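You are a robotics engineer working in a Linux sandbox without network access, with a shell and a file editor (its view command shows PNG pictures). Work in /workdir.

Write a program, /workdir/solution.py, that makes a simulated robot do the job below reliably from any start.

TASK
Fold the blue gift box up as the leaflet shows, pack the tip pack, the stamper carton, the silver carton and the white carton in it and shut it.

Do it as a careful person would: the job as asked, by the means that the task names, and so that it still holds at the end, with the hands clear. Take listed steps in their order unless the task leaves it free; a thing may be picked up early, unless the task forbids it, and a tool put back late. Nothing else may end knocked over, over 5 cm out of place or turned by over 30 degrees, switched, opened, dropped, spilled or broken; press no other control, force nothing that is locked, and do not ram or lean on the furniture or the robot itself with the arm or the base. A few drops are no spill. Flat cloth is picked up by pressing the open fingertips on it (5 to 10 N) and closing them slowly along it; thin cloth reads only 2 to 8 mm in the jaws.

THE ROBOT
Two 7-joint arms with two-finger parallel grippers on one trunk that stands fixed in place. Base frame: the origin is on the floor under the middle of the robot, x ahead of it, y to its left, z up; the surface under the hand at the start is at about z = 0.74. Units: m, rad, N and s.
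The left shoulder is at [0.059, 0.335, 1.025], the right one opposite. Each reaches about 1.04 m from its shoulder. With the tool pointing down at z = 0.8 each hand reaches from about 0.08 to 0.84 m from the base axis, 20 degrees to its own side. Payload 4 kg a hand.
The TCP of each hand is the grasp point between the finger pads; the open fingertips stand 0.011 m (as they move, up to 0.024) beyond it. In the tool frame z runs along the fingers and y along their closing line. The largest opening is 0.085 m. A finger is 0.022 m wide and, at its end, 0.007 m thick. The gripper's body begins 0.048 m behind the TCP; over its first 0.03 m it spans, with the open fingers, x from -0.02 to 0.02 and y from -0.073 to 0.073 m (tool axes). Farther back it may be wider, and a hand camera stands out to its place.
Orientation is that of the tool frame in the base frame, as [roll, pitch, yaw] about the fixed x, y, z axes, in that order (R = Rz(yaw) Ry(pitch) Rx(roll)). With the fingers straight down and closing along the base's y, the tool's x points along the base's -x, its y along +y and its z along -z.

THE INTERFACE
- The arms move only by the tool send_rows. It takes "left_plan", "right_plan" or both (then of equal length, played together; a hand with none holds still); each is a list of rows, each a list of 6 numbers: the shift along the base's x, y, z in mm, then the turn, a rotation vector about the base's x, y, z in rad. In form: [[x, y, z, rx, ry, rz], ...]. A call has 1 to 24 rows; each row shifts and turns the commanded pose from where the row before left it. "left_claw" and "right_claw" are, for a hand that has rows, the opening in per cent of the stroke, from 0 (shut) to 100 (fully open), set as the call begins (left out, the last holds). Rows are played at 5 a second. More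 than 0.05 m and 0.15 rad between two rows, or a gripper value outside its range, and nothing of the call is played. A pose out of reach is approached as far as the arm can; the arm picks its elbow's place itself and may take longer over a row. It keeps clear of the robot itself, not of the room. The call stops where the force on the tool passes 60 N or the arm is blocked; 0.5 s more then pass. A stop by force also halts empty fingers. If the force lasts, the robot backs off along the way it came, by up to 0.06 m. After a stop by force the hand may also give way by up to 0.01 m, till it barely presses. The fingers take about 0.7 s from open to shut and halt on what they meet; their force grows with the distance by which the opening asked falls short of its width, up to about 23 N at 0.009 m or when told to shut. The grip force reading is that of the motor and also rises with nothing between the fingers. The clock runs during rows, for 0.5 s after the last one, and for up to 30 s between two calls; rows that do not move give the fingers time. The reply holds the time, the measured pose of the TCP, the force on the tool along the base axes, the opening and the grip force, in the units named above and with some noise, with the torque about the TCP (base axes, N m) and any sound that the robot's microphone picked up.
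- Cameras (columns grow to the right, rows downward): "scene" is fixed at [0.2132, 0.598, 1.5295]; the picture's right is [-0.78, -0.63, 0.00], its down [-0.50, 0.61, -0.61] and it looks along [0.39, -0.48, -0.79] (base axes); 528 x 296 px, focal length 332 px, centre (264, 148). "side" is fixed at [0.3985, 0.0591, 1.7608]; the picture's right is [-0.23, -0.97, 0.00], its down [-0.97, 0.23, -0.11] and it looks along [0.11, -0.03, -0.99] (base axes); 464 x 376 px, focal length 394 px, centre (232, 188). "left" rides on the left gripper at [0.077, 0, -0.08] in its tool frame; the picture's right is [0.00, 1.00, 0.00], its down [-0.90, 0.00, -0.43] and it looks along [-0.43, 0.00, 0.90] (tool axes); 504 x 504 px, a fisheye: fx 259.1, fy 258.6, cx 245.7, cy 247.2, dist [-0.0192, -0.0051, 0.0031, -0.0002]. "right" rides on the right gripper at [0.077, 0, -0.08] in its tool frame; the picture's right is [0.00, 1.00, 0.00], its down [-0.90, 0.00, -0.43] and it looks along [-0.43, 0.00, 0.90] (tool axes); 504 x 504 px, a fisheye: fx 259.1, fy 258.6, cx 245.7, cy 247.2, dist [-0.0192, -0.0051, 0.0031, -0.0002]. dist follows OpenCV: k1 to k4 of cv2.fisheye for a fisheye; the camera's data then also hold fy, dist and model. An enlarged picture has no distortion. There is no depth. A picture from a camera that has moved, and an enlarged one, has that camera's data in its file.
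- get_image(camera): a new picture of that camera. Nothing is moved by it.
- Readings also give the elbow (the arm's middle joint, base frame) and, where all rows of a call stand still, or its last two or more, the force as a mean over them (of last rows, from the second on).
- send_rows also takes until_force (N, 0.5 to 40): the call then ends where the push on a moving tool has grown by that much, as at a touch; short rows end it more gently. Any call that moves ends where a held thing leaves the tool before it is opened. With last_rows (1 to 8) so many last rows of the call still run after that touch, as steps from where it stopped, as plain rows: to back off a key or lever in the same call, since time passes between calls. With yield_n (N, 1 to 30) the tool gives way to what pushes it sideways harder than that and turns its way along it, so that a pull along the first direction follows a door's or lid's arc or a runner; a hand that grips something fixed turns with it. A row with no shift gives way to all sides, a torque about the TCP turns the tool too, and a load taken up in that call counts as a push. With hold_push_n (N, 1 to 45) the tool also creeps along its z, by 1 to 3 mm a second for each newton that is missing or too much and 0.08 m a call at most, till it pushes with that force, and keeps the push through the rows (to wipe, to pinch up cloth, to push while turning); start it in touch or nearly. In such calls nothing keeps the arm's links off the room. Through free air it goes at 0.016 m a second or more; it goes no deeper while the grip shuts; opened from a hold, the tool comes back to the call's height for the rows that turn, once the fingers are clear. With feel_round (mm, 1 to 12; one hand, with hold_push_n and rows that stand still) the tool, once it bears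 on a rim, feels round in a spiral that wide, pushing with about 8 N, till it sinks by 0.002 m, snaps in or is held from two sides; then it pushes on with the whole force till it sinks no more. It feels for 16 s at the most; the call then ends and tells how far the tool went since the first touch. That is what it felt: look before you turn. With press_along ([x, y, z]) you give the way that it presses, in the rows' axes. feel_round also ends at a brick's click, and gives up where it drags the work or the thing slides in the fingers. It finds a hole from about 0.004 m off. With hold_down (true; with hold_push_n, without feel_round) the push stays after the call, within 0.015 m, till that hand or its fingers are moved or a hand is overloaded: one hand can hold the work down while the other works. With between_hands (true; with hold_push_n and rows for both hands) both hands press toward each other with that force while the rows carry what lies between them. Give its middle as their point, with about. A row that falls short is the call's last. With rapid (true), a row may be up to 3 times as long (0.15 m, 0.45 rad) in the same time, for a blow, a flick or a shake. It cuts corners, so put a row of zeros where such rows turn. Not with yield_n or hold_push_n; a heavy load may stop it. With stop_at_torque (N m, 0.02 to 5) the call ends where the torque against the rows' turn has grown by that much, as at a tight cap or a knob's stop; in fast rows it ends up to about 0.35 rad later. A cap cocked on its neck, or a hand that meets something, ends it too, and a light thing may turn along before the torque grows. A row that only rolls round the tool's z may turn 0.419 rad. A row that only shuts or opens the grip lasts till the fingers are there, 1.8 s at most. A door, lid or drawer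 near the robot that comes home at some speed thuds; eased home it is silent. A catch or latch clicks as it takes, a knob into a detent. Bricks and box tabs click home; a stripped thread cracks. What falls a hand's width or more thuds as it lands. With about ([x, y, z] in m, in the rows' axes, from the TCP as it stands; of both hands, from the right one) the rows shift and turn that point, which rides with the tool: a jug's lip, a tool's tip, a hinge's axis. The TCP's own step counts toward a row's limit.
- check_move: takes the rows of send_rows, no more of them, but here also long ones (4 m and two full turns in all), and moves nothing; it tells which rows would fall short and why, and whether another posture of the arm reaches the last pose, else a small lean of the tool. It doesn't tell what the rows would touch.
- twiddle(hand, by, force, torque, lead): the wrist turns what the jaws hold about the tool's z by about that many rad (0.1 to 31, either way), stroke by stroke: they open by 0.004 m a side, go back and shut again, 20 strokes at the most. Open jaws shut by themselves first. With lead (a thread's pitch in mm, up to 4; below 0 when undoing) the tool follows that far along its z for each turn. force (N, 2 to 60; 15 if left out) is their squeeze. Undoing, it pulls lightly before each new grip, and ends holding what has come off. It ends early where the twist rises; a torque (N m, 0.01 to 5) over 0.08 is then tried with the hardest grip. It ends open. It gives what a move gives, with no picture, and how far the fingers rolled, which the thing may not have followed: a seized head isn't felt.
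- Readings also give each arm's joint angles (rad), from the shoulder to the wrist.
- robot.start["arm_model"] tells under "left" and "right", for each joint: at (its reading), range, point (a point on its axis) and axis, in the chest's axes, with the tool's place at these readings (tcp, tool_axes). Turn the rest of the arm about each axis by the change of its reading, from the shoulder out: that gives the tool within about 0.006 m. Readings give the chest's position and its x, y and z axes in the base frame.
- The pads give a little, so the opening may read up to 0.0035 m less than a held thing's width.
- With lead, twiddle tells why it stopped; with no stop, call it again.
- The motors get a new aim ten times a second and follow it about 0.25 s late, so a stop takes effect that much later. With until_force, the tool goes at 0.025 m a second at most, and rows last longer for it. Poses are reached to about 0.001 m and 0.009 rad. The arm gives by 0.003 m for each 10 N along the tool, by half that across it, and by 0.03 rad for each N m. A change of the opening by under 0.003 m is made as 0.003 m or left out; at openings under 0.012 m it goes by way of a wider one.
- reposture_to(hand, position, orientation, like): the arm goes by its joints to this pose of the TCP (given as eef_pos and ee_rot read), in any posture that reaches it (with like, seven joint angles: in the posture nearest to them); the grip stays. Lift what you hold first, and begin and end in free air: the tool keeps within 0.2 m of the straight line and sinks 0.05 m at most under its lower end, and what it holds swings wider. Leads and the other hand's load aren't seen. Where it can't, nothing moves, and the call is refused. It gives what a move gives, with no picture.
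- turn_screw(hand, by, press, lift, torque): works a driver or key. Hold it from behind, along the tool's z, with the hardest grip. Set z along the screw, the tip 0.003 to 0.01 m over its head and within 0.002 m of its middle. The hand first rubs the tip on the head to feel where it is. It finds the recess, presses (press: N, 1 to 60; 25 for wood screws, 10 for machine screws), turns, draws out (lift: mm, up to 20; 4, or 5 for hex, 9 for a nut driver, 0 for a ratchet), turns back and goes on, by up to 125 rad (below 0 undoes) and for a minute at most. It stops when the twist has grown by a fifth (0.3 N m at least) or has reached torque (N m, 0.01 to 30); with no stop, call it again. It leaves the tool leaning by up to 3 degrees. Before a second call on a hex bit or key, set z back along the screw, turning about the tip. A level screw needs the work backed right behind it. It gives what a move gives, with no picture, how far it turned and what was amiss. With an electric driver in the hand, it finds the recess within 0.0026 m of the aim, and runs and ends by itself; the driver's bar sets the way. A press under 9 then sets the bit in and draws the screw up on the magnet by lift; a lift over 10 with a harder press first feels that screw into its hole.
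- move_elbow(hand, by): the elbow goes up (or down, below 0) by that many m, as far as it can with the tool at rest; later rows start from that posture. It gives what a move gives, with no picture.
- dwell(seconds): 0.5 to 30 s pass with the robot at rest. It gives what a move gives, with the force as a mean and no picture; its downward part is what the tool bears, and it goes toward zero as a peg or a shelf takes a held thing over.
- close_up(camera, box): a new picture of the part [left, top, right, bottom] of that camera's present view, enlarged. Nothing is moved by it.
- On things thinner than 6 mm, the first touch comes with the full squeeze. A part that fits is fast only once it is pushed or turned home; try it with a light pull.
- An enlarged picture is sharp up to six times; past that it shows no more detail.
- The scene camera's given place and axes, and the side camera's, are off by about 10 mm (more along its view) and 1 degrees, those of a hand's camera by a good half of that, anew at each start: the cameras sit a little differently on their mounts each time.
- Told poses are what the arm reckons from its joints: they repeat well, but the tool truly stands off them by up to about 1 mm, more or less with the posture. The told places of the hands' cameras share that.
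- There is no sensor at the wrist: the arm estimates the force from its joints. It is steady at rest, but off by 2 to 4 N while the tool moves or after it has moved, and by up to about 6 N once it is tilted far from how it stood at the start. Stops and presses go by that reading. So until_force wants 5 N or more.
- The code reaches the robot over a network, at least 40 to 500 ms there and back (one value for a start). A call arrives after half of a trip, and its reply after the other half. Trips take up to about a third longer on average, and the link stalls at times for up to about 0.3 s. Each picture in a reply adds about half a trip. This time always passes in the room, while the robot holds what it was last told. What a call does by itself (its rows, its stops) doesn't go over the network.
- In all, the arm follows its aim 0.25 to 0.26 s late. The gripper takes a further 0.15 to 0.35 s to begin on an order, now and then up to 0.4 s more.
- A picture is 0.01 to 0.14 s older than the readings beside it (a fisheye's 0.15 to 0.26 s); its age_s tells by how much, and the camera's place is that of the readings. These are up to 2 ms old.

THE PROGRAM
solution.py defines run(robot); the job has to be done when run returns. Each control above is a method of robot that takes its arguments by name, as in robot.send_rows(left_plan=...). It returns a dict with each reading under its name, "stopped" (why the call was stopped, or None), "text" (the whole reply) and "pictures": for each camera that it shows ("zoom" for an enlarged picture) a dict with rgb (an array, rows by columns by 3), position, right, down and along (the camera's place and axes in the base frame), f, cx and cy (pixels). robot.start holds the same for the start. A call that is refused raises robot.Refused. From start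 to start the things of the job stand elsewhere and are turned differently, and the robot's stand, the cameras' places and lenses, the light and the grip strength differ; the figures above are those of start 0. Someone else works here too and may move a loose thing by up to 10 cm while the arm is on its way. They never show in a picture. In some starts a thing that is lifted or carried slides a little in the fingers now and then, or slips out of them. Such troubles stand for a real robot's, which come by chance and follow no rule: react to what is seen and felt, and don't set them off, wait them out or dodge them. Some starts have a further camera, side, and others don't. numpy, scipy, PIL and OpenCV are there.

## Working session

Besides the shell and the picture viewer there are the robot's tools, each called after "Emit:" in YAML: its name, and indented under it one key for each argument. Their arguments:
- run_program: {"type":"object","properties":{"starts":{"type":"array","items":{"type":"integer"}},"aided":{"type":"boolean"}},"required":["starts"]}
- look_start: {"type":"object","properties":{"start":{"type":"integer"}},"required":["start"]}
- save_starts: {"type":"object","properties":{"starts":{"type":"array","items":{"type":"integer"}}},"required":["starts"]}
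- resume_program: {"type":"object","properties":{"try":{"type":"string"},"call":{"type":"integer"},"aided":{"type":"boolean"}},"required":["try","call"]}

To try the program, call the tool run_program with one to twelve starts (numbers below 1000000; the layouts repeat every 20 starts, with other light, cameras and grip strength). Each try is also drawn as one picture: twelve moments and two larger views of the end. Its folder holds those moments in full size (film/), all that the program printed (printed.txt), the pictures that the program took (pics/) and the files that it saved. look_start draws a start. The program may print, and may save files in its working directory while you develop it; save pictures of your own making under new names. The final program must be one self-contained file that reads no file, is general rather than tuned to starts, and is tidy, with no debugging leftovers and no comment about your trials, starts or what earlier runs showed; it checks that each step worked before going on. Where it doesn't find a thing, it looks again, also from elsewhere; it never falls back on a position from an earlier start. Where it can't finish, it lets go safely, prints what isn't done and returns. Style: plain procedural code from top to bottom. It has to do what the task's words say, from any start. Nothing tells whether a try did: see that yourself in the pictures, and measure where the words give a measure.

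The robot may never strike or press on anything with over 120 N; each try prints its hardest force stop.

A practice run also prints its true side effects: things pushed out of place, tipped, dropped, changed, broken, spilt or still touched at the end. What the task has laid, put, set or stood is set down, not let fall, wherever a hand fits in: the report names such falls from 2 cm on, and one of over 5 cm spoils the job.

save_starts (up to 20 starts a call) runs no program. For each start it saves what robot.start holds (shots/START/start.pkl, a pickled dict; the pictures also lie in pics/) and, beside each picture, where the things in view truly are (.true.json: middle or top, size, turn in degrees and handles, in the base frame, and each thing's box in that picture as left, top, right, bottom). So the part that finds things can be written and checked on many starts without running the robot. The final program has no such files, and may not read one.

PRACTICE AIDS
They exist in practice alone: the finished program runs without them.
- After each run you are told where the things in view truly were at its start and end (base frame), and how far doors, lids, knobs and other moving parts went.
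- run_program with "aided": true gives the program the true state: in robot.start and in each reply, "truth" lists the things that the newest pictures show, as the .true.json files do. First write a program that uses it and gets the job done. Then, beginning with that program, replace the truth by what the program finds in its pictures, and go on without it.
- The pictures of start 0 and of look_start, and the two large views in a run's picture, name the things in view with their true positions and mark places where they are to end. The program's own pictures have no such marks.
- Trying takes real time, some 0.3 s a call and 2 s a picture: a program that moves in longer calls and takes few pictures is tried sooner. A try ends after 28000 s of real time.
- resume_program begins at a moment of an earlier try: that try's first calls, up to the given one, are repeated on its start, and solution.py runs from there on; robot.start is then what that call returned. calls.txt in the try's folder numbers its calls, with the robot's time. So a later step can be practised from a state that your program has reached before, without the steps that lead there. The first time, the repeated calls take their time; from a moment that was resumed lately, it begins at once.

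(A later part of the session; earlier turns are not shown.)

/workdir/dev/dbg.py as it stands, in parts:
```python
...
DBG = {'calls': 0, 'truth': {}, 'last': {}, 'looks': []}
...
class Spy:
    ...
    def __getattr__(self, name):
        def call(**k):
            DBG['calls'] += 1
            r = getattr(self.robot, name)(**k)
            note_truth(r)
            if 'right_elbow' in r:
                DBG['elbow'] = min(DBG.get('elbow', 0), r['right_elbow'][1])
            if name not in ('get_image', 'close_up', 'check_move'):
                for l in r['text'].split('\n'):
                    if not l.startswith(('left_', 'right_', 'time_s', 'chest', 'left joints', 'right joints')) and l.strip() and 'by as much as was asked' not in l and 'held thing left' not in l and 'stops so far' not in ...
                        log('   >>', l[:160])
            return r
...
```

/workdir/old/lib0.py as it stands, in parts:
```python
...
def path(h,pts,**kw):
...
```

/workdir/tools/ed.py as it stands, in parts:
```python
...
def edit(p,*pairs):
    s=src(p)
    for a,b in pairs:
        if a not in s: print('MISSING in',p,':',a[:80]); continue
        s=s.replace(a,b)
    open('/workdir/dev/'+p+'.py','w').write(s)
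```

```bash
cd /workdir && cat runs/072_start71/log.txt | cut -c1-260; cat runs/072_start71/calls.txt | cut -c1-220 | head -70; cat dev/pack.py
```

```text
survey 1.342678 [257, 268, 283, 193, 291, 235, 288, 224] [ 464.6  175.7  740.  -131.7] {'left': array([-0.4,  2.9, 19.7, -0.8,  0.3, -0.3]), 'right': array([ 0.1, -4.4, 10.6, -0.1,  0. , -0.3])}
== fold_up (call 15, 20s) elbow before -0.423
31s press 8.1 r:[45.7 13.7  8.2] F[2. 1. 2.] g60.5 |  box[-0.5  0.1] -0.3 t0
39s   look [ 463.9  176.5 -131.6] [247, 94] box[-0.4  1.1] -0.4 t0 
49s edge left side -3.0 l:[-86.5  10.8   2. ] F[-13.   0.   2.] g85.6 |  box[0.3 0.4] -0.4 t0
54s tipped left side l:[-29.4   9.7  39.3] F[-2.  1.  0.] g85.3 | LS=105 box[1.  1.1] 0.6 t0
57s backed left side l:[-78.8   8.9  19.2] F[1. 2. 0.] g85.3 | LS=52 box[1.  1.1] 0.6 t0
62s pinch left side l:[-81.7   9.2  17.4] F[2. 1. 4.] g2.8 | LS=87 box[1.  1.1] 0.6 t0
80s slid l:[-82.9  10.5  19. ] F[1. 2. 0.] g2.8 |  box[-0.2  1. ] 0.0 t1
87s   look [497.  173.8  -9.3] [268, 234] box[-1. -0.] 0.3 t0 LS=52/52
== left side74 (call 44, 87s) elbow before -0.3669
   >> right hand out of reach, approached as far as the arm can: row 4 (row 4: joint 5, 7 at its end (1 is at the shoulder); short by 0.003 m and 0.14 rad)
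!! a move was stopped: right hand out of reach, approached as far as the arm can: row 4 (row 4: joint 5, 7 at its end (1 is at the shoulder); short by 0.003 m and 0.14 rad)
Not done: a move was stopped: right hand out of reach, approached as far as the arm can: row 1 (row 1: joint 5, 7 at its end (1 is at the shoulder); short by 0.004 m and 0.14 rad)
1 1.9 s move_elbow
2 4.3 s move_elbow
3 6.8 s send_rows
4 7.0 s get_image
5 7.3 s get_image
6 9.9 s send_rows
7 10.2 s get_image
8 10.5 s get_image
9 16.1 s send_rows
10 17.0 s send_rows
11 17.2 s get_image
12 17.6 s get_image
13 20.2 s send_rows
14 20.4 s get_image
15 20.8 s get_image
16 27.1 s send_rows
17 28.0 s send_rows
18 31.1 s send_rows
19 33.3 s send_rows
20 35.7 s send_rows
21 39.0 s send_rows
22 39.2 s get_image
23 39.5 s get_image
24 44.0 s send_rows
25 45.1 s send_rows
26 46.8 s send_rows
27 48.9 s send_rows
28 51.8 s send_rows
29 53.7 s send_rows
30 56.6 s send_rows
31 58.7 s send_rows
32 60.6 s send_rows
33 62.5 s send_rows
34 65.8 s send_rows
35 67.4 s send_rows
36 68.3 s send_rows
37 71.6 s send_rows
38 77.1 s send_rows
39 80.5 s send_rows
40 82.8 s send_rows
41 84.5 s send_rows
42 87.2 s send_rows
43 87.4 s get_image
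44 87.7 s get_image
45 94.2 s send_rows
46 95.7 s send_rows
47 96.9 s dwell
48 98.4 s send_rows
49 99.3 s send_rows
50 101.2 s send_rows
51 102.1 s send_rows
52 103.5 s send_rows
53 104.7 s dwell
54 106.2 s send_rows
55 107.1 s send_rows
56 108.6 s send_rows
57 109.5 s send_rows


# Packing

def within_reach(position, spin):
    """The right hand's pose there: upright, or leaning home where the arm wouldn't reach."""
    out = np.subtract(position, SHOULDERS["right"]) + (0, 0, WRIST)
    short = max(np.linalg.norm(out) - REACH + 8, 0.0)
    return np.array([*position, spin, *(-np.degrees(1.3 * short / WRIST) * out[:2] / np.linalg.norm(out[:2]))])


def over_item(place, height, back=0.0):
    spin = (place[3] + 210) % 180 - 120
    return within_reach(place[:3] + [*(-back * unit(spin)), height], spin)


def look_closely(name, guess):
    """Look at an item from straight above and aslant, and end with the open jaws over it."""
    pictures = []
    for height, back in ((125, 65), (62, 0)):
        go("right", [over_item(guess, height, back)], 85, rest=2)
        pictures.append(photo("right"))
    return fit_item(pictures, name, guess)


def look_around(y):
    pictures = []
    tuck_elbow("right")
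    for x in sorted((420, 590), key=lambda x: abs(x - now["right"][0])):
        go("right", [within_reach([x, y, TABLE + 260], 90)], 85, rest=2)
        tuck_elbow("right")
        pictures.append(photo("right"))
    return pictures


def find_item(name):
    """Where the item lies flat: looked for where it was last, then all over the table."""
    place, size = look_closely(name, now["items"][name]) if name in now["items"] else (None, None)
    for y in (-240, 0, -330, -120):
        if place is not None:
            break
        rise("right", 120)
        pictures = look_around(y)
        for other in sorted(ITEMS.keys() - now["items"].keys() | {name}):
            score, guess = match_top(pictures, other, ITEMS[other], np.array([530, y, BOARD + ITEMS[other][2]]), 310, 2.0, range(0, 180, 5))
            log('   rough', other, f'{score:.2f}', guess, item_error(other, guess))  # dbg
            if other == name and score > 0.2:
                place, size = look_closely(name, guess)
            elif score > (0.62 if ITEMS[other][1] > 30 else 0.4):
                now["items"][other] = guess
    if place is None:
        raise RuntimeError("it isn't to be seen lying flat")
    now["items"][name] = place
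    return place, size


def find_fallen(name):
    """The item as a block in whatever attitude it has come to rest, seen from four sides."""
    centre = last = now["items"][name][:3]
    for height in (175, 120):
        pictures = []
        for aside in ((0, 0), (-70, -70), (0, -125), (70, -70)):
            go("right", [within_reach([*(centre[:2] + aside), TABLE + height], 90)], 85, rest=2)
            pictures.append(photo("right"))
        centre = find_lump(pictures, name, last)
    score, solid = fit_solid(pictures, name, centre)
    keep_case(name, pictures, score, solid)  # dbg
    return solid if score > 0.72 else None


def note_place(name, solid):
    now["items"][name] = np.append(solid[0] + [0, 0, np.abs(solid[1][2]) @ solid[2] / 2], np.degrees(np.arctan2(*solid[1][1::-1, 0])))


def lies_in_slot(name, place, slack):
    off = to_frame(now["box"], place[:3])[:2] - SLOTS[name]
    return abs(off[0]) < slack and abs(off[1]) < 2.3 * slack and abs((place[3] - now["box"][3]) % 180 - 90) < 1.6 * slack


def failed_before(pose):
    return any(np.linalg.norm(pose - grip) < 12 for grip in now["failed grips"])


def grip_at(pose, width):
    """Go in with the open jaws, shut them, and check by their opening that they hold the item."""
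    now["failed grips"].append(pose)
    if go("right", [pose], pace=5.0, until_force=9):
        raise RuntimeError("the fingers met something on their way to it")
    go("right", [now["right"]], width - 12, rest=5)
    st(f'grip {width}', 'right')  # dbg
    if not -5 < gap_of("right") - width < 3:
        raise RuntimeError("it wasn't caught")
    now["failed grips"].pop()
    now["set down"] = False


def carry(name, poses, **options):
    """Move the held item, and check that it is still there."""
    held = gap_of("right") - 5
    stopped = move({"right": poses}, held=held, **options)
    now["items"][name][:2] = now["right"][:2]
    if gap_of("right") <= held:
        st(f'slipped {stopped}', 'right')  # dbg
        raise RuntimeError("it has slipped from the fingers")
    if stopped and "until_force" not in options:
        touch_down("right", now["right"][2] - TABLE)
        require(stopped)


def release():
    st('down', 'right')  # dbg
    go("right", [now["right"]], gap_of("right") + 9, rest=4)
    now["set down"] = True
    rise("right", 100)


def set_aside(name, solid, lean):
    """Carry the held item to the free table in front of the box, turn it level and lay it down."""
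    pose = pose_at([0, 0, 0], 90, (0, -lean))
    turn = axes_of(pose) @ axes_of(now["right"]).T
    laid = to_base(now["box"], [0, -155, np.abs(turn[2] @ solid[1]) @ solid[2] / 2]), turn @ solid[1], solid[2]
    pose[:3] = laid[0] - turn @ (solid[0] - now["right"][:3])
    carry(name, [shifted("right", [0, 0, 68])], pace=12.0)
    carry(name, [pose + [0, 0, height, 0, 0, 0] for height in (75, 22)], pace=20.0)
    touch_down("right", 29)
    release()
    note_place(name, laid)


def nudge(name, solid):
    """Draw an item that can't be gripped toward its slot, with the fingertips lightly on its top."""
    now["nudges"] += 1
    note_place(name, solid)
    top = now["items"][name]
    spin = now["box"][3] + (top[3] - now["box"][3]) % 180 - 90
    go("right", [within_reach([*top[:2], height], spin) for height in (TABLE + 120, top[2] + 35)], 18, pace=20.0)
    if touch_down("right", 22, 5) > 18:
        raise RuntimeError("its top wasn't felt")
    go("right", [shifted("right", 2.5 * give("right"))], pace=3.0, rest=2)
    now["items"][name] = np.append(to_base(now["box"], [*SLOTS[name], top[2] - TABLE]), now["box"][3] + 90)
    drawn = shifted("right", now["items"][name][:3] - top[:3]) + [0, 0, 0, now["box"][3] - spin, 0, 0]
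    go("right", [drawn], pace=2.0, turn_pace=3.0, rest=2)
    st('nudged', 'right')  # dbg
    rise("right", 100)
    look()


def fetch_out(name, solid):
    """Take an item that lies awkwardly by whichever faces are free, and lay it in front of the box."""
    rise("right", 130)
    for pose, width, lean in plan_grips(name, solid):
        before = pose[:3] - 50 * axes_of(pose)[:, 2]
        way = [np.array([*before[:2], height, *pose[3:]]) for height in (TABLE + 130, before[2])]
        log('   plan', to_frame(now['box'], pose[:3]), pose[3:], width, lean)  # dbg
        if not failed_before(pose) and in_reach("right", way + [pose]):
            go("right", way, width + 8, pace=25.0, rest=2)
            grip_at(pose, width)
            return set_aside(name, solid, lean)
    nudge(name, solid)


def lay_flat(name):
    """See how an item has come to rest after a mishap, lay it flat if it stands or leans, and tell where it lies."""
    look()
    for _ in range(3):
        solid = find_fallen(name)
        if solid is None:
            break
        note_place(name, solid)
        middle, up, size = solid[0], np.abs(solid[1][2]), solid[2]
        if up[0] < 0.15 and up.max() > 0.9 and middle[2] - up @ size / 2 < BOARD + 4:
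            now["items"][name][2] = middle[2] + size[up.argmax()] / 2
            return now["items"][name].copy(), size[[0, 3 - up.argmax(), up.argmax()]]
        fetch_out(name, solid)
    return find_item(name)


def put_in(name, place, size):
    """Take an item by its ends, carry it low to the box and lower it, a little aside from its neighbour, into its slot."""
    below, (u, v) = min(size[2] - 11, 10), SLOTS[name]
    pose, opening = over_item(place, below + tip_length(size[0]) - size[2]), min(size[0] + 24, 85)
    aside = u if any(SLOTS[other][0] / u > 1 for other in now["packed"]) else u + 6 * np.sign(u)
    if failed_before(pose) or min(clearance(pose, gap, obstacles(name)) for gap in (opening, size[0] + 2)) < 1:
        return fetch_out(name, solid_of(place, size))

    def underside_at(u, v, z):
        return pose_at([u, v, z + below], 0, gap=size[0])
    go("right", [over_item(place, 35)], opening, pace=15.0, rest=2)
    grip_at(pose, size[0])
    height = 42 if to_frame(now["box"], place[:3])[1] < -130 else 66
    carry(name, [shifted("right", [0, 0, underside_at(0, 0, height)[2] - pose[2]])], pace=15.0)
    carry(name, [underside_at(aside, -140, height), underside_at(aside, -120, 66)], pace=30.0, rest=2)
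    find_box([photo(hand) for hand in HANDS])
    seen()  # dbg
    carry(name, [underside_at(aside, v, 66)], pace=20.0, rest=1)
    carry(name, [underside_at(aside, v, 20), underside_at(u, v, 6)], pace=5.0, until_force=6)
    height = tip_of("right")[2] - below - TABLE
    now["items"][name] = np.append(now["right"][:2], [TABLE + height + size[2], now["right"][3] + 90])
    if height > 15:
        return set_aside(name, solid_of(now["items"][name], size), 0)
    if force("right")[2] < 5:
        touch_down("right", height + 3)
    now["items"][name][2] = TABLE + CARD + size[2]
    release()


def pack(name, slack):
    """Put the item in till it is seen to lie in its slot; one that fell there is taken up and set down again."""
    now.update({"set down": True, "failed grips": [], "nudges": 0})
    for tries_left in range(7, -1, -1):
        try:
            place, size = (lay_flat if name in now["upset"] else find_item)(name)
            now["packed"].pop(name, None)
            no_better = now["nudges"] > 1 or tries_left < 3
            if lies_in_slot(name, place, 9) and no_better or lies_in_slot(name, place, slack) and now["set down"]:
                now["packed"][name] = size
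                return
            if tries_left:
                put_in(name, place, size)
        except RuntimeError as trouble:
            print(f"With the {name}: {trouble}")
            log('!!', trouble)  # dbg
            now["upset"] |= {name} & now["items"].keys()
            stand_clear()
    raise RuntimeError(f"the {name} doesn't lie in the box")


# Shutting

def on_lid(angle, reach=48.0):
    """The left hand's pose with its shut fingers on the lid's outside, while the back wall stands."""
    away = 1.4 + 11 * abs(np.cos(np.radians(angle + 15)))
    return pose_at([0, *([66.6, 49.3] + reach * unit(90 + angle) + away * unit(angle))], 90, (0, 15))


def swing_lid():
    """Push the lid up from behind and over the box, while the right hand keeps the box from sliding off."""
    def behind(wall):
        reach, lean = np.interp(wall, [50, 90], [160, 100]), np.interp(wall, [40, 90], [40, 15])
        return pose_at([0, *([66.6, 1.4] + reach * unit(wall) + 12.5 * unit(wall - 90))], 90, (0, lean))
    go("right", [pose_at([0, -72.5, z], -90, (0, -25)) for z in (100, 60)], 0, pace=20.0)
    if not 8 < touch_down("right", 20) < 18:
        raise RuntimeError("the front wall wasn't felt")
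    bear("right", 16)
    now["holder"] = "right"
    look()
    st('hold', 'right')  # dbg
    if np.any(np.abs(to_frame(now["box"], tip_of("right"))[:2] - (0, -72.5)) > (15, 5)):
        raise RuntimeError("the box has moved")
    first = now["creases"]["back wall"]
    go("left", [pose_at([0, 300, z], 90, (0, 40)) for z in (190, 55)], 0)
    go("left", [behind(wall) for wall in np.linspace(first - 8, 90, 10)], pace=12.0)
    st('lid up', 'left', 'right')  # dbg
    go("left", [on_lid(angle, 50) for angle in np.linspace(5, 65, 13)], pace=6.0)
    wait(3)
    st('lid 65', 'left', 'right')  # dbg
    let_up("right", 3)
    now["holder"] = None


def shut_lid():
    """Swing the lid over, bend its flap in behind the front wall and press it down flush."""
    def tucking(v, z, lean=-5):
        return pose_at([0, v, z], -90, (0, lean))
    look()
    swing_lid()
    go("right", [tucking(-94, 53, -25), tucking(-96, 75, -25), tucking(-103, 73)], pace=6.0)
    go("left", [on_lid(67)], pace=4.0)
    st('ready', 'left', 'right')  # dbg
    go("right", [tucking(-85, 69), tucking(-74, 64), tucking(-64, 59)], pace=4.0)
    st('tucked', 'left', 'right')  # dbg
    require(move({"left": [on_lid(73), on_lid(80)], "right": [tucking(-66, 55)]}, pace=2.0))
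    st('lid 80', 'left', 'right')  # dbg
    go("right", [tucking(-91, 61), tucking(-111, 100)], pace=10.0)
    go("left", [on_lid(90)], pace=2.0)
    st('lid 90', 'left')  # dbg
    go("right", [tucking(-58, 100, -20), tucking(-58, 75, -20)], pace=15.0)
    touch_down("right", 28, 12)
    st('flush', 'left', 'right')  # dbg
    wait(4)
    require(move({hand: [shifted(hand, [0, 0, 60])] for hand in HANDS}, pace=6.0))
    st('off')  # dbg
    now["creases"].update(dict.fromkeys(PANELS.keys() - {"base"}, 90.0))
    wait(4)
```

```bash
cd /workdir && cat dev/loose.py
```

```text
# Seeing an item in any attitude, and finding a grip on it

def solid_of(place, size):
    """A block, as its middle, axes and size, from the middle of its top and its yaw."""
    return place[:3] - [0, 0, size[2] / 2], rot_z(place[3]), np.array(size, float)


def obstacles(name):
    """The table, the box's standing walls and the other items, as blocks."""
    blocks = [([0, 0, -50], (2000, 2000, 100)), ([0, 0, 1], (163, 133, 4)), ([0, -63.2, 25], (163, 9.6, 51))]
    for sign in (-1, 1):
        blocks += [([81.5 * sign, 0, 25], (3, 127, 49)), ([57 * sign, 64.5, 25], (50, 7, 49))]
    return [(to_base(now["box"], middle), rot_z(now["box"][3]), np.array(size)) for middle, size in blocks] + [
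        solid_of(place, now["packed"].get(other, ITEMS[other])) for other, place in now["items"].items() if other != name]


def lattice(size, counts):
    return np.stack(np.meshgrid(*(np.linspace(-side / 2, side / 2, count) for side, count in zip(size, counts))), -1).reshape(-1, 3)


def distance_to(solid, points):
    beyond = np.abs((points - solid[0]) @ solid[1]) - solid[2] / 2
    return np.linalg.norm(np.maximum(beyond, 0), axis=-1) + np.minimum(beyond.max(-1), 0)


def ray_hits(solid, eye, rays):
    """How far along each ray meets the block, and how far within the block's outline it passes."""
    middle, half, along = (solid[1].T @ (solid[0] - eye))[:, None], solid[2][:, None] / 2, solid[1].T @ rays + 1e-9
    one, two = [1, 2, 0], [2, 0, 1]
    within = half[one] * abs(along[two]) + half[two] * abs(along[one]) - abs(middle[one] * along[two] - middle[two] * along[one])
    return (middle / along - half / abs(along)).max(0), (within / np.sqrt(1 - along ** 2 + 1e-6)).min(0)


def item_mask(picture, name):
    """1 on the item's colour and 0 beside it, and how far that can be trusted (not in glare or darkness, nor on its twin)."""
    tint, green = picture["tint"], picture["green"]
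    if name == "tip pack":
        mask = np.minimum((-0.05 - green) / 0.03, (0.33 - tint) / 0.03)
    elif name == "stamper carton":
        mask = np.minimum((green - 0.03) / 0.03, (tint - 0.3) / 0.05)
    else:
        mask = np.minimum.reduce([tint - 0.07, 0.36 - tint, 0.08 - np.abs(green), picture["light"] - 0.25]) / 0.04
        pale = cv2.morphologyEx((mask > 0).astype(np.uint8), cv2.MORPH_OPEN, np.ones((3, 3)))
        _, patches, stats, _ = cv2.connectedComponentsWithStats(pale)
        for board in 1 + np.flatnonzero(stats[1:, 2:4].max(-1) > 130):
            on = patches == board
            mask[on] = np.minimum(mask[on], (tint[on] - np.median(tint[on]) - 0.02) / 0.025)
    mask = cv2.morphologyEx(np.clip(mask, 0, 1).astype(np.float32), cv2.MORPH_OPEN, np.ones((3, 3)))
    trust = picture["lit"] * (picture["rgb"].min(2) < 235)
    trust[int(picture["cy"]) + 40:] = 0
    for twin, place in now["items"].items():
        if twin != name and ITEMS[twin] == ITEMS[name]:
            middle, axes, size = solid_of(place, ITEMS[twin])
            outline = cv2.convexHull(project(picture, middle + lattice(size + 5, (2, 2, 2)) @ axes.T).astype(np.float32))
            trust *= 1 - covered([outline], trust.shape)
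    return cv2.morphologyEx(mask, cv2.MORPH_CLOSE, np.ones((7, 7))), trust


def sight_lines(pictures, name, centre, half, step):
    """For each picture: its eye, rays through the place, how far they are free, what they show and how surely."""
    grid = plan_grid(centre[2], step, np.concatenate([centre[:2] - half, centre[:2] + half]))
    views = []
    for picture in pictures:
        eye, pixels = eye_of(picture), project(picture, grid)
        rays = (grid - eye).reshape(-1, 3).T / np.linalg.norm(grid - eye, axis=-1).ravel()
        hits = [ray_hits(solid, eye, rays) for solid in obstacles(name)[2:]]
        free = np.min([np.where(within > 0, far, 1e3) for far, within in hits], axis=0)
        views.append((eye, rays, free, *(sample(image, pixels).ravel() for image in item_mask(picture, name))))
    return views


def fit_solid(pictures, name, centre):
    """The item near the centre as a block at rest in any attitude, and how well that covers it in the pictures (0 to 1)."""
    blocks, size = obstacles(name), np.array(ITEMS[name], float)

    def misses(numbers, views, blur):
        middle, axes, halo = numbers[:3], cv2.Rodrigues(numbers[3:6] / 30)[0], numbers[6]
        points = middle + lattice(size, (9, 3, 3)) @ axes.T
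        sunk = [3 * np.minimum(distance_to(block, points), 0) for block in blocks]
        parts = [np.concatenate([*sunk, [8 * halo, np.sqrt(40 * abs(middle[2] - TABLE))]]) / blur]
        for eye, rays, free, mask, trust in views:
            far, within = ray_hits((middle, axes, size), eye, rays)
            parts.append(trust * (np.clip(0.5 + np.minimum(within + halo, free - far + blur) / (2 * blur), 0, 1) - mask))
        return np.concatenate(parts)

    def refined(numbers, views, blur):
        found = least_squares(misses, numbers, args=(views, blur), max_nfev=20)
        return found.cost, found.x, found.fun
    coarse = sight_lines(pictures, name, centre, 70, 3.0)
    tilts = [(0, 0), (90, 0), (0, 90)] + [tilt for angle in range(-75, 76, 15) if angle for tilt in ((angle, 0), (0, angle), (90, angle))]
    turns = [Rotation.from_euler("xyz", [*tilt, yaw], degrees=True) for tilt in tilts for yaw in range(0, 180, 15)]
    starts = [np.array([*centre[:2], TABLE + floor + np.abs(turn.as_matrix()[2]) @ size / 2, *(30 * turn.as_rotvec()), 0])
              for turn in turns for floor in (CARD, 22)]
    starts.sort(key=lambda numbers: np.square(misses(numbers, coarse, 5.0)).sum())
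    _, numbers, _ = min((refined(numbers, coarse, 3.0) for numbers in starts[:12]), key=lambda found: found[0])
    fine = sight_lines(pictures, name, numbers[:3], 55, 1.2)
    _, numbers, left = refined(numbers, fine, 1.0)
    shown = np.concatenate([mask * trust for *_, mask, trust in fine])
    return 1 - np.sum(left[-len(shown):] ** 2) / (shown @ shown + 1), (numbers[:3], cv2.Rodrigues(numbers[3:6] / 30)[0], size)


def find_lump(pictures, name, near):
    """The spot, not far from where the item was last, that shows its colour in all the pictures."""
    grid = np.array([plan_grid(TABLE + z, 5.0, np.concatenate([near[:2] - 150, near[:2] + 150])) for z in range(10, 70, 10)])
    masks = [np.multiply(*item_mask(picture, name)) for picture in pictures]
    shown = np.array([np.mean([sample(mask, project(picture, level)) for picture, mask in zip(pictures, masks)], axis=0) ** 3
                      for level in grid])
    score = ndimage.gaussian_filter(shown, (0.7, 1.5, 1.5)) - ndimage.gaussian_filter(shown, (0.7, 8, 8))
    peak = grid[np.unravel_index((score / (1 + np.sum((grid - near) ** 2, axis=-1) / 100 ** 2)).argmax(), score.shape)]
    return np.average(grid.reshape(-1, 3), axis=0, weights=((shown ** 2 + 1e-6) * (np.linalg.norm(grid - peak, axis=-1) < 55)).ravel())


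def clearance(pose, gap, blocks):
    """How near the right hand's fingers, body and camera come to the blocks."""
    x, share, back = (lattice((22, 1, 57), (5, 3, 20)) + (0, 0.5, 28.5)).T
    y = gap / 2 + share * np.interp(back, [6, 7, 30, 41, 45], [6.5, 12.5, 13, 25, 31.5])
    fingers = [np.column_stack([x, sign * y, tip_length(gap) - back]) for sign in (-1, 1)]
    points = np.vstack([*fingers, lattice((40, 146, 0), (8, 25, 1)) + (0, 0, -48), lattice((45, 40, 0), (9, 8, 1)) + (77, 0, -58)])
    return min(distance_to(block, pose[:3] + points @ axes_of(pose).T).min() for block in blocks)


def plan_grips(name, solid):
    """The free grips on a block, the best first: the hand's pose, the width gripped and the lean that lays it level."""
    (middle, axes, size), blocks, grips = solid, obstacles(name) + [solid], {}
    for across, sign, lean in itertools.product(np.flatnonzero(np.abs(axes[2]) < 0.6), (-1, 1), (0, 15, 30)):
        y, width = sign * axes[:, across], size[across]
        x = np.cross(y, [0, 0, -1]) / np.hypot(*y[:2])
        tool = np.column_stack([x, y, np.cross(x, y)]) @ Rotation.from_euler("y", -lean, degrees=True).as_matrix()
        length = axes[:, int(across == 0)] @ tool
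        slant = (np.degrees(np.arctan2(length[2], length[0])) + 45) % 180 - 45
        level, free = np.clip(slant, 0, 35), {}
        for spot in lattice(size - 4, np.where(np.arange(3) == across, 1, 7)) * (np.arange(3) != across):
            pose = pose_of(middle + axes @ spot - (tip_length(width) - 6) * tool[:, 2], tool, 45)
            pad = pose[:3] + (lattice((20, 0, 24), (6, 1, 7)) + (0, 0, tip_length(width) - 14)) @ tool.T
            touching, room = np.mean(distance_to(solid, pad) < 0), clearance(pose, width + 8, blocks)
            if touching > 0.2 and room > 0.5 and clearance(pose, width, blocks[:-1]) > 0:
                free[150 * min(touching, 0.5) + 20 * min(room, 3) - 0.5 * np.linalg.norm(spot)] = pose
        if free:
            awkward = abs(slant - level) + 0.3 * lean + 30 * abs(y[2]) + 15 * (across == 2) + 0.04 * abs(pose[3] - 45)
            grips[max(free) - awkward] = free[max(free)], width, level
    return [grips[worth] for worth in sorted(grips, reverse=True)]
```

```bash
cd /workdir && python3 - <<'E'
import sys; sys.path.insert(0,'tools')
from ed import *
edit('dbg',("""            if 'right_elbow' in r:
""","""            if 'right_elbow' in r:
                with open('joints.txt', 'a') as f:
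                    print(DBG['calls'], name, round(r['time_s'], 1), *r['left_joint angles'], *r['right_joint angles'], *r['left_elbow'], *r['right_elbow'], file=f)
"""))
E
./mk.py "stop=right side74"; cat tools/ed.py; grep -n "def plan_slide" -A48 dev/vision.py
```

```text
1499 lines
def src(p): return open('/workdir/dev/'+p+'.py').read()
def between(p,a,b):
    s=src(p); i=s.index(a); return s[i:s.index(b,i)] if b else s[i:]
def edit(p,*pairs):
    s=src(p)
    for a,b in pairs:
        if a not in s: print('MISSING in',p,':',a[:80]); continue
        s=s.replace(a,b)
    open('/workdir/dev/'+p+'.py','w').write(s)
238:def plan_slide(pictures):
239-    """Places by which the blank turns to the working yaw while it keeps off the things around it."""
240-    plan, grid = from_above(pictures, [shade_of(picture, "clutter") for picture in pictures], TABLE + 4, 5.0)
241-    outlines = [panel[3] for panel in PANELS.values()]
242-    things = cv2.morphologyEx((plan > 0.3).astype(np.uint8), cv2.MORPH_OPEN, np.ones((3, 3)))
243-    nearness = np.exp(-cv2.distanceTransform(1 - things, cv2.DIST_L2, 5) / 2.5)
244-    astray = ((grid[..., :2] - WORK[:2]) ** 2 @ [1 / 30 ** 2, 1 / 60 ** 2]).astype(np.float32)
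245-    yaws = np.concatenate([[now["box"][3]] * 4, np.linspace(now["box"][3], WORK[3], 24), [WORK[3]] * 8])
246-    costs = [1e6 * np.linalg.norm(grid - now["box"][:3], axis=-1).astype(np.float32)]
247-    costs[0] -= costs[0].min()
248-    for yaw in yaws:
249-        shape = covered([outline @ rot_z(yaw)[:2, :2].T / 5 + 60 for outline in outlines], (121, 121))
250-        crowding = cv2.filter2D(nearness, -1, shape, borderType=cv2.BORDER_CONSTANT)
251-        costs.append(cv2.erode(costs[-1], np.ones((5, 5))) + crowding + 0.3 * astray)
252-    cells = [np.unravel_index((costs[-1] + 8 * astray).argmin(), plan.shape)]
253-    for cost in costs[-2::-1]:
254-        row, column = np.subtract(cells[-1], 2)
255-        cells.append(np.add((row, column), np.unravel_index(cost[row:row + 5, column:column + 5].argmin(), (5, 5))))
256-    places = np.array([[*grid[tuple(cell)][:2], TABLE, yaw] for cell, yaw in zip(cells[-2::-1], yaws)])
257-    now["things"] = things  # dbg
258-    return np.vstack([(places[:-2] + places[1:-1] + places[2:]) / 3, places[-1]])
```

Emit:
run_program:
  starts: [71,1011]
  aided: true

```text
start 71: the program crashed; ended at 120 s after 62 calls; force stops 0; side effects: gift box is still touched; picture: runs/073_start71/film.png
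truly, at the start (base frame, m): blue gift box middle [0.465, 0.176, 0.741], turned -132.0 degrees; tip pack middle [0.352, -0.18, 0.756], turned -76.0 degrees; blue gift box inside top [0.466, 0.175, 0.743], turned -132.0 degrees; stamper carton middle [0.422, -0.159, 0.76], turned -73.0 degrees; silver carton middle [0.487, -0.14, 0.759], turned -75.0 degrees; white carton middle [0.548, -0.121, 0.759], turned -74.0 degrees; blue gift box back wall middle [0.532, 0.115, 0.741], turned to -0.0 degrees (shut 90.0, open 0.0); blue gift box left back ear middle [0.602, 0.194, 0.741], turned to 0.0 degrees (shut 90.0, open 0.0); blue gift box left side middle [0.535, 0.255, 0.741], turned to -0.0 degrees (shut 90.0, open 0.0); cream parts board middle [0.452, -0.15, 0.744], turned -73.0 degrees; blue gift box lid middle [0.596, 0.058, 0.741], turned to -0.0 degrees (shut 90.0, open 0.0); blue gift box right back ear middle [0.462, 0.037, 0.741], turned to 0.0 degrees (shut 90.0, open 0.0); blue gift box right side middle [0.394, 0.097, 0.741], turned to -0.0 degrees (shut 90.0, open 0.0); blue gift box front wall middle [0.397, 0.236, 0.741], turned to -0.0 degrees (shut 90.0, open 0.0); blue gift box left lid wing middle [0.661, 0.127, 0.741], turned to 0.0 degrees (shut 90.0, open 0.0); blue gift box left front ear middle [0.466, 0.316, 0.741], turned to -0.0 degrees (shut 90.0, open 0.0)
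truly, at the end (base frame, m): blue gift box middle [0.495, 0.175, 0.741], turned -9.0 degrees; tip pack middle [0.352, -0.18, 0.756], turned -76.0 degrees; blue gift box inside top [0.496, 0.177, 0.743], turned -9.0 degrees; stamper carton middle [0.422, -0.159, 0.76], turned -73.0 degrees; silver carton middle [0.487, -0.14, 0.759], turned -75.0 degrees; white carton middle [0.548, -0.121, 0.759], turned -74.0 degrees; blue gift box front wall middle [0.481, 0.085, 0.742], turned to 0.1 degrees (shut 90.0, open 0.0); blue gift box wall top middle [0.476, 0.058, 0.742], turned to -0.0 degrees (shut 90.0, open 0.0); blue gift box right side middle [0.6, 0.158, 0.742], turned to 0.7 degrees (shut 90.0, open 0.0); blue gift box inner wall middle [0.472, 0.032, 0.742], turned to -0.0 degrees (shut 90.0, open 0.0); blue gift box right front ear middle [0.584, 0.066, 0.742], turned to 0.1 degrees (shut 90.0, open 0.0); blue gift box left side middle [0.412, 0.189, 0.765], turned to 82.3 degrees (shut 90.0, open 0.0); blue gift box left front ear middle [0.394, 0.098, 0.765], turned to -6.0 degrees (shut 90.0, open 0.0); blue gift box back wall middle [0.51, 0.264, 0.741], turned to 0.0 degrees (shut 90.0, open 0.0); blue gift box right back ear middle [0.614, 0.247, 0.742], turned to 0.2 degrees (shut 90.0, open 0.0); blue gift box left back ear middle [0.424, 0.278, 0.765], turned to -6.0 degrees (shut 90.0, open 0.0)
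truly, parts that move: blue gift box back wall turns from 90 (shut) to 0 (open) degrees: -0 at the start, -0.1 to 0.2 on the way, 0 at the end; blue gift box left back ear turns from 90 (shut) to 0 (open) degrees: 0 at the start, -20 to 0.1 on the way, -6 at the end; blue gift box left side turns from 90 (shut) to 0 (open) degrees: -0 at the start, -0 to 143.5 on the way, 82.3 at the end; blue gift box lid turns from 90 (shut) to 0 (open) degrees: -0 at the start, -0 to 0.1 on the way, 0.1 at the end; blue gift box right back ear turns from 90 (shut) to 0 (open) degrees: 0 at the start, 0 to 0.2 on the way, 0.2 at the end; blue gift box right side turns from 90 (shut) to 0 (open) degrees: -0 at the start, -0 to 0.7 on the way, 0.7 at the end; blue gift box front wall turns from 90 (shut) to 0 (open) degrees: -0 at the start, -0 to 0.2 on the way, 0.1 at the end; blue gift box left lid wing turns from 90 (shut) to 0 (open) degrees: 0 at the start, 0 to 0 on the way, -0 at the end
Traceback (most recent call last):
  File "solution.py", line 1361, in run
    steps[0][1]()
    ~~~~~~~~~~~^^
  File "solution.py", line 1326, in fold_up
    fold(name, 74, lambda: raise_side(name))
    ~~~~^^^^^^^^^^^^^^^^^^^^^^^^^^^^^^^^^^^^
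  File "solution.py", line 1304, in fold
    stage(name + str(wanted))  # dbg
    ~~~~~^^^^^^^^^^^^^^^^^^^^
  File "solution.py", line 1428, in stage
    raise KeyError('stop for practice')
KeyError: 'stop for practice'

start 1011: the program crashed; ended at 121 s after 62 calls; force stops 0; side effects: gift box is still touched; picture: runs/073_start1011/film.png
truly, at the start (base frame, m): blue gift box middle [0.465, 0.176, 0.741], turned -132.0 degrees; tip pack middle [0.352, -0.18, 0.756], turned -76.0 degrees; blue gift box inside top [0.466, 0.175, 0.743], turned -132.0 degrees; stamper carton middle [0.422, -0.159, 0.76], turned -73.0 degrees; silver carton middle [0.487, -0.14, 0.759], turned -75.0 degrees; white carton middle [0.548, -0.121, 0.759], turned -74.0 degrees; cream parts board middle [0.452, -0.15, 0.744], turned -73.0 degrees; blue gift box right side middle [0.394, 0.097, 0.741], turned to -0.0 degrees (shut 90.0, open 0.0); blue gift box right lid wing middle [0.535, -0.014, 0.741], turned to 0.0 degrees (shut 90.0, open 0.0); blue gift box back wall middle [0.532, 0.115, 0.741], turned to -0.0 degrees (shut 90.0, open 0.0); blue gift box right back ear middle [0.462, 0.037, 0.741], turned to 0.0 degrees (shut 90.0, open 0.0); blue gift box front wall middle [0.397, 0.236, 0.741], turned to -0.0 degrees (shut 90.0, open 0.0); blue gift box right front ear middle [0.325, 0.158, 0.741], turned to -0.0 degrees (shut 90.0, open 0.0); blue gift box wall top middle [0.376, 0.254, 0.741], turned to -0.0 degrees (shut 90.0, open 0.0); blue gift box left side middle [0.535, 0.255, 0.741], turned to -0.0 degrees (shut 90.0, open 0.0); blue gift box inner wall middle [0.356, 0.272, 0.741], turned to 0.0 degrees (shut 90.0, open 0.0)
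truly, at the end (base frame, m): blue gift box middle [0.497, 0.174, 0.741], turned -10.0 degrees; tip pack middle [0.352, -0.18, 0.756], turned -76.0 degrees; blue gift box inside top [0.497, 0.176, 0.743], turned -10.0 degrees; stamper carton middle [0.422, -0.159, 0.76], turned -73.0 degrees; silver carton middle [0.487, -0.14, 0.759], turned -75.0 degrees; white carton middle [0.548, -0.121, 0.759], turned -74.0 degrees; blue gift box front wall middle [0.481, 0.085, 0.742], turned to 0.2 degrees (shut 90.0, open 0.0); blue gift box wall top middle [0.477, 0.058, 0.742], turned to -0.0 degrees (shut 90.0, open 0.0); blue gift box inner wall middle [0.472, 0.031, 0.742], turned to -0.0 degrees (shut 90.0, open 0.0); blue gift box right side middle [0.601, 0.156, 0.742], turned to 0.7 degrees (shut 90.0, open 0.0); blue gift box right front ear middle [0.585, 0.065, 0.742], turned to 0.2 degrees (shut 90.0, open 0.0); blue gift box left side middle [0.413, 0.188, 0.765], turned to 82.4 degrees (shut 90.0, open 0.0); blue gift box left front ear middle [0.395, 0.098, 0.765], turned to -5.7 degrees (shut 90.0, open 0.0); blue gift box back wall middle [0.512, 0.264, 0.741], turned to 0.0 degrees (shut 90.0, open 0.0); blue gift box right back ear middle [0.616, 0.245, 0.742], turned to 0.2 degrees (shut 90.0, open 0.0); blue gift box left back ear middle [0.426, 0.278, 0.765], turned to -5.7 degrees (shut 90.0, open 0.0)
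truly, parts that move: blue gift box right side turns from 90 (shut) to 0 (open) degrees: -0 at the start, -0 to 0.8 on the way, 0.7 at the end; blue gift box right lid wing turns from 90 (shut) to 0 (open) degrees: 0 at the start, 0 to 0 on the way, 0 at the end; blue gift box back wall turns from 90 (shut) to 0 (open) degrees: -0 at the start, -0.2 to 0.2 on the way, 0 at the end; blue gift box right back ear turns from 90 (shut) to 0 (open) degrees: 0 at the start, 0 to 0.3 on the way, 0.2 at the end; blue gift box front wall turns from 90 (shut) to 0 (open) degrees: -0 at the start, -0 to 0.2 on the way, 0.2 at the end; blue gift box right front ear turns from 90 (shut) to 0 (open) degrees: -0 at the start, -0 to 0.2 on the way, 0.2 at the end; blue gift box wall top turns from 90 (shut) to 0 (open) degrees: -0 at the start, -0 to -0 on the way, -0 at the end; blue gift box left side turns from 90 (shut) to 0 (open) degrees: -0 at the start, -0 to 143.8 on the way, 82.4 at the end
Traceback (most recent call last):
  File "solution.py", line 1361, in run
    steps[0][1]()
    ~~~~~~~~~~~^^
  File "solution.py", line 1326, in fold_up
    fold(name, 74, lambda: raise_side(name))
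    ~~~~^^^^^^^^^^^^^^^^^^^^^^^^^^^^^^^^^^^^
  File "solution.py", line 1304, in fold
    stage(name + str(wanted))  # dbg
    ~~~~~^^^^^^^^^^^^^^^^^^^^
  File "solution.py", line 1428, in stage
    raise KeyError('stop for practice')
KeyError: 'stop for practice'
```

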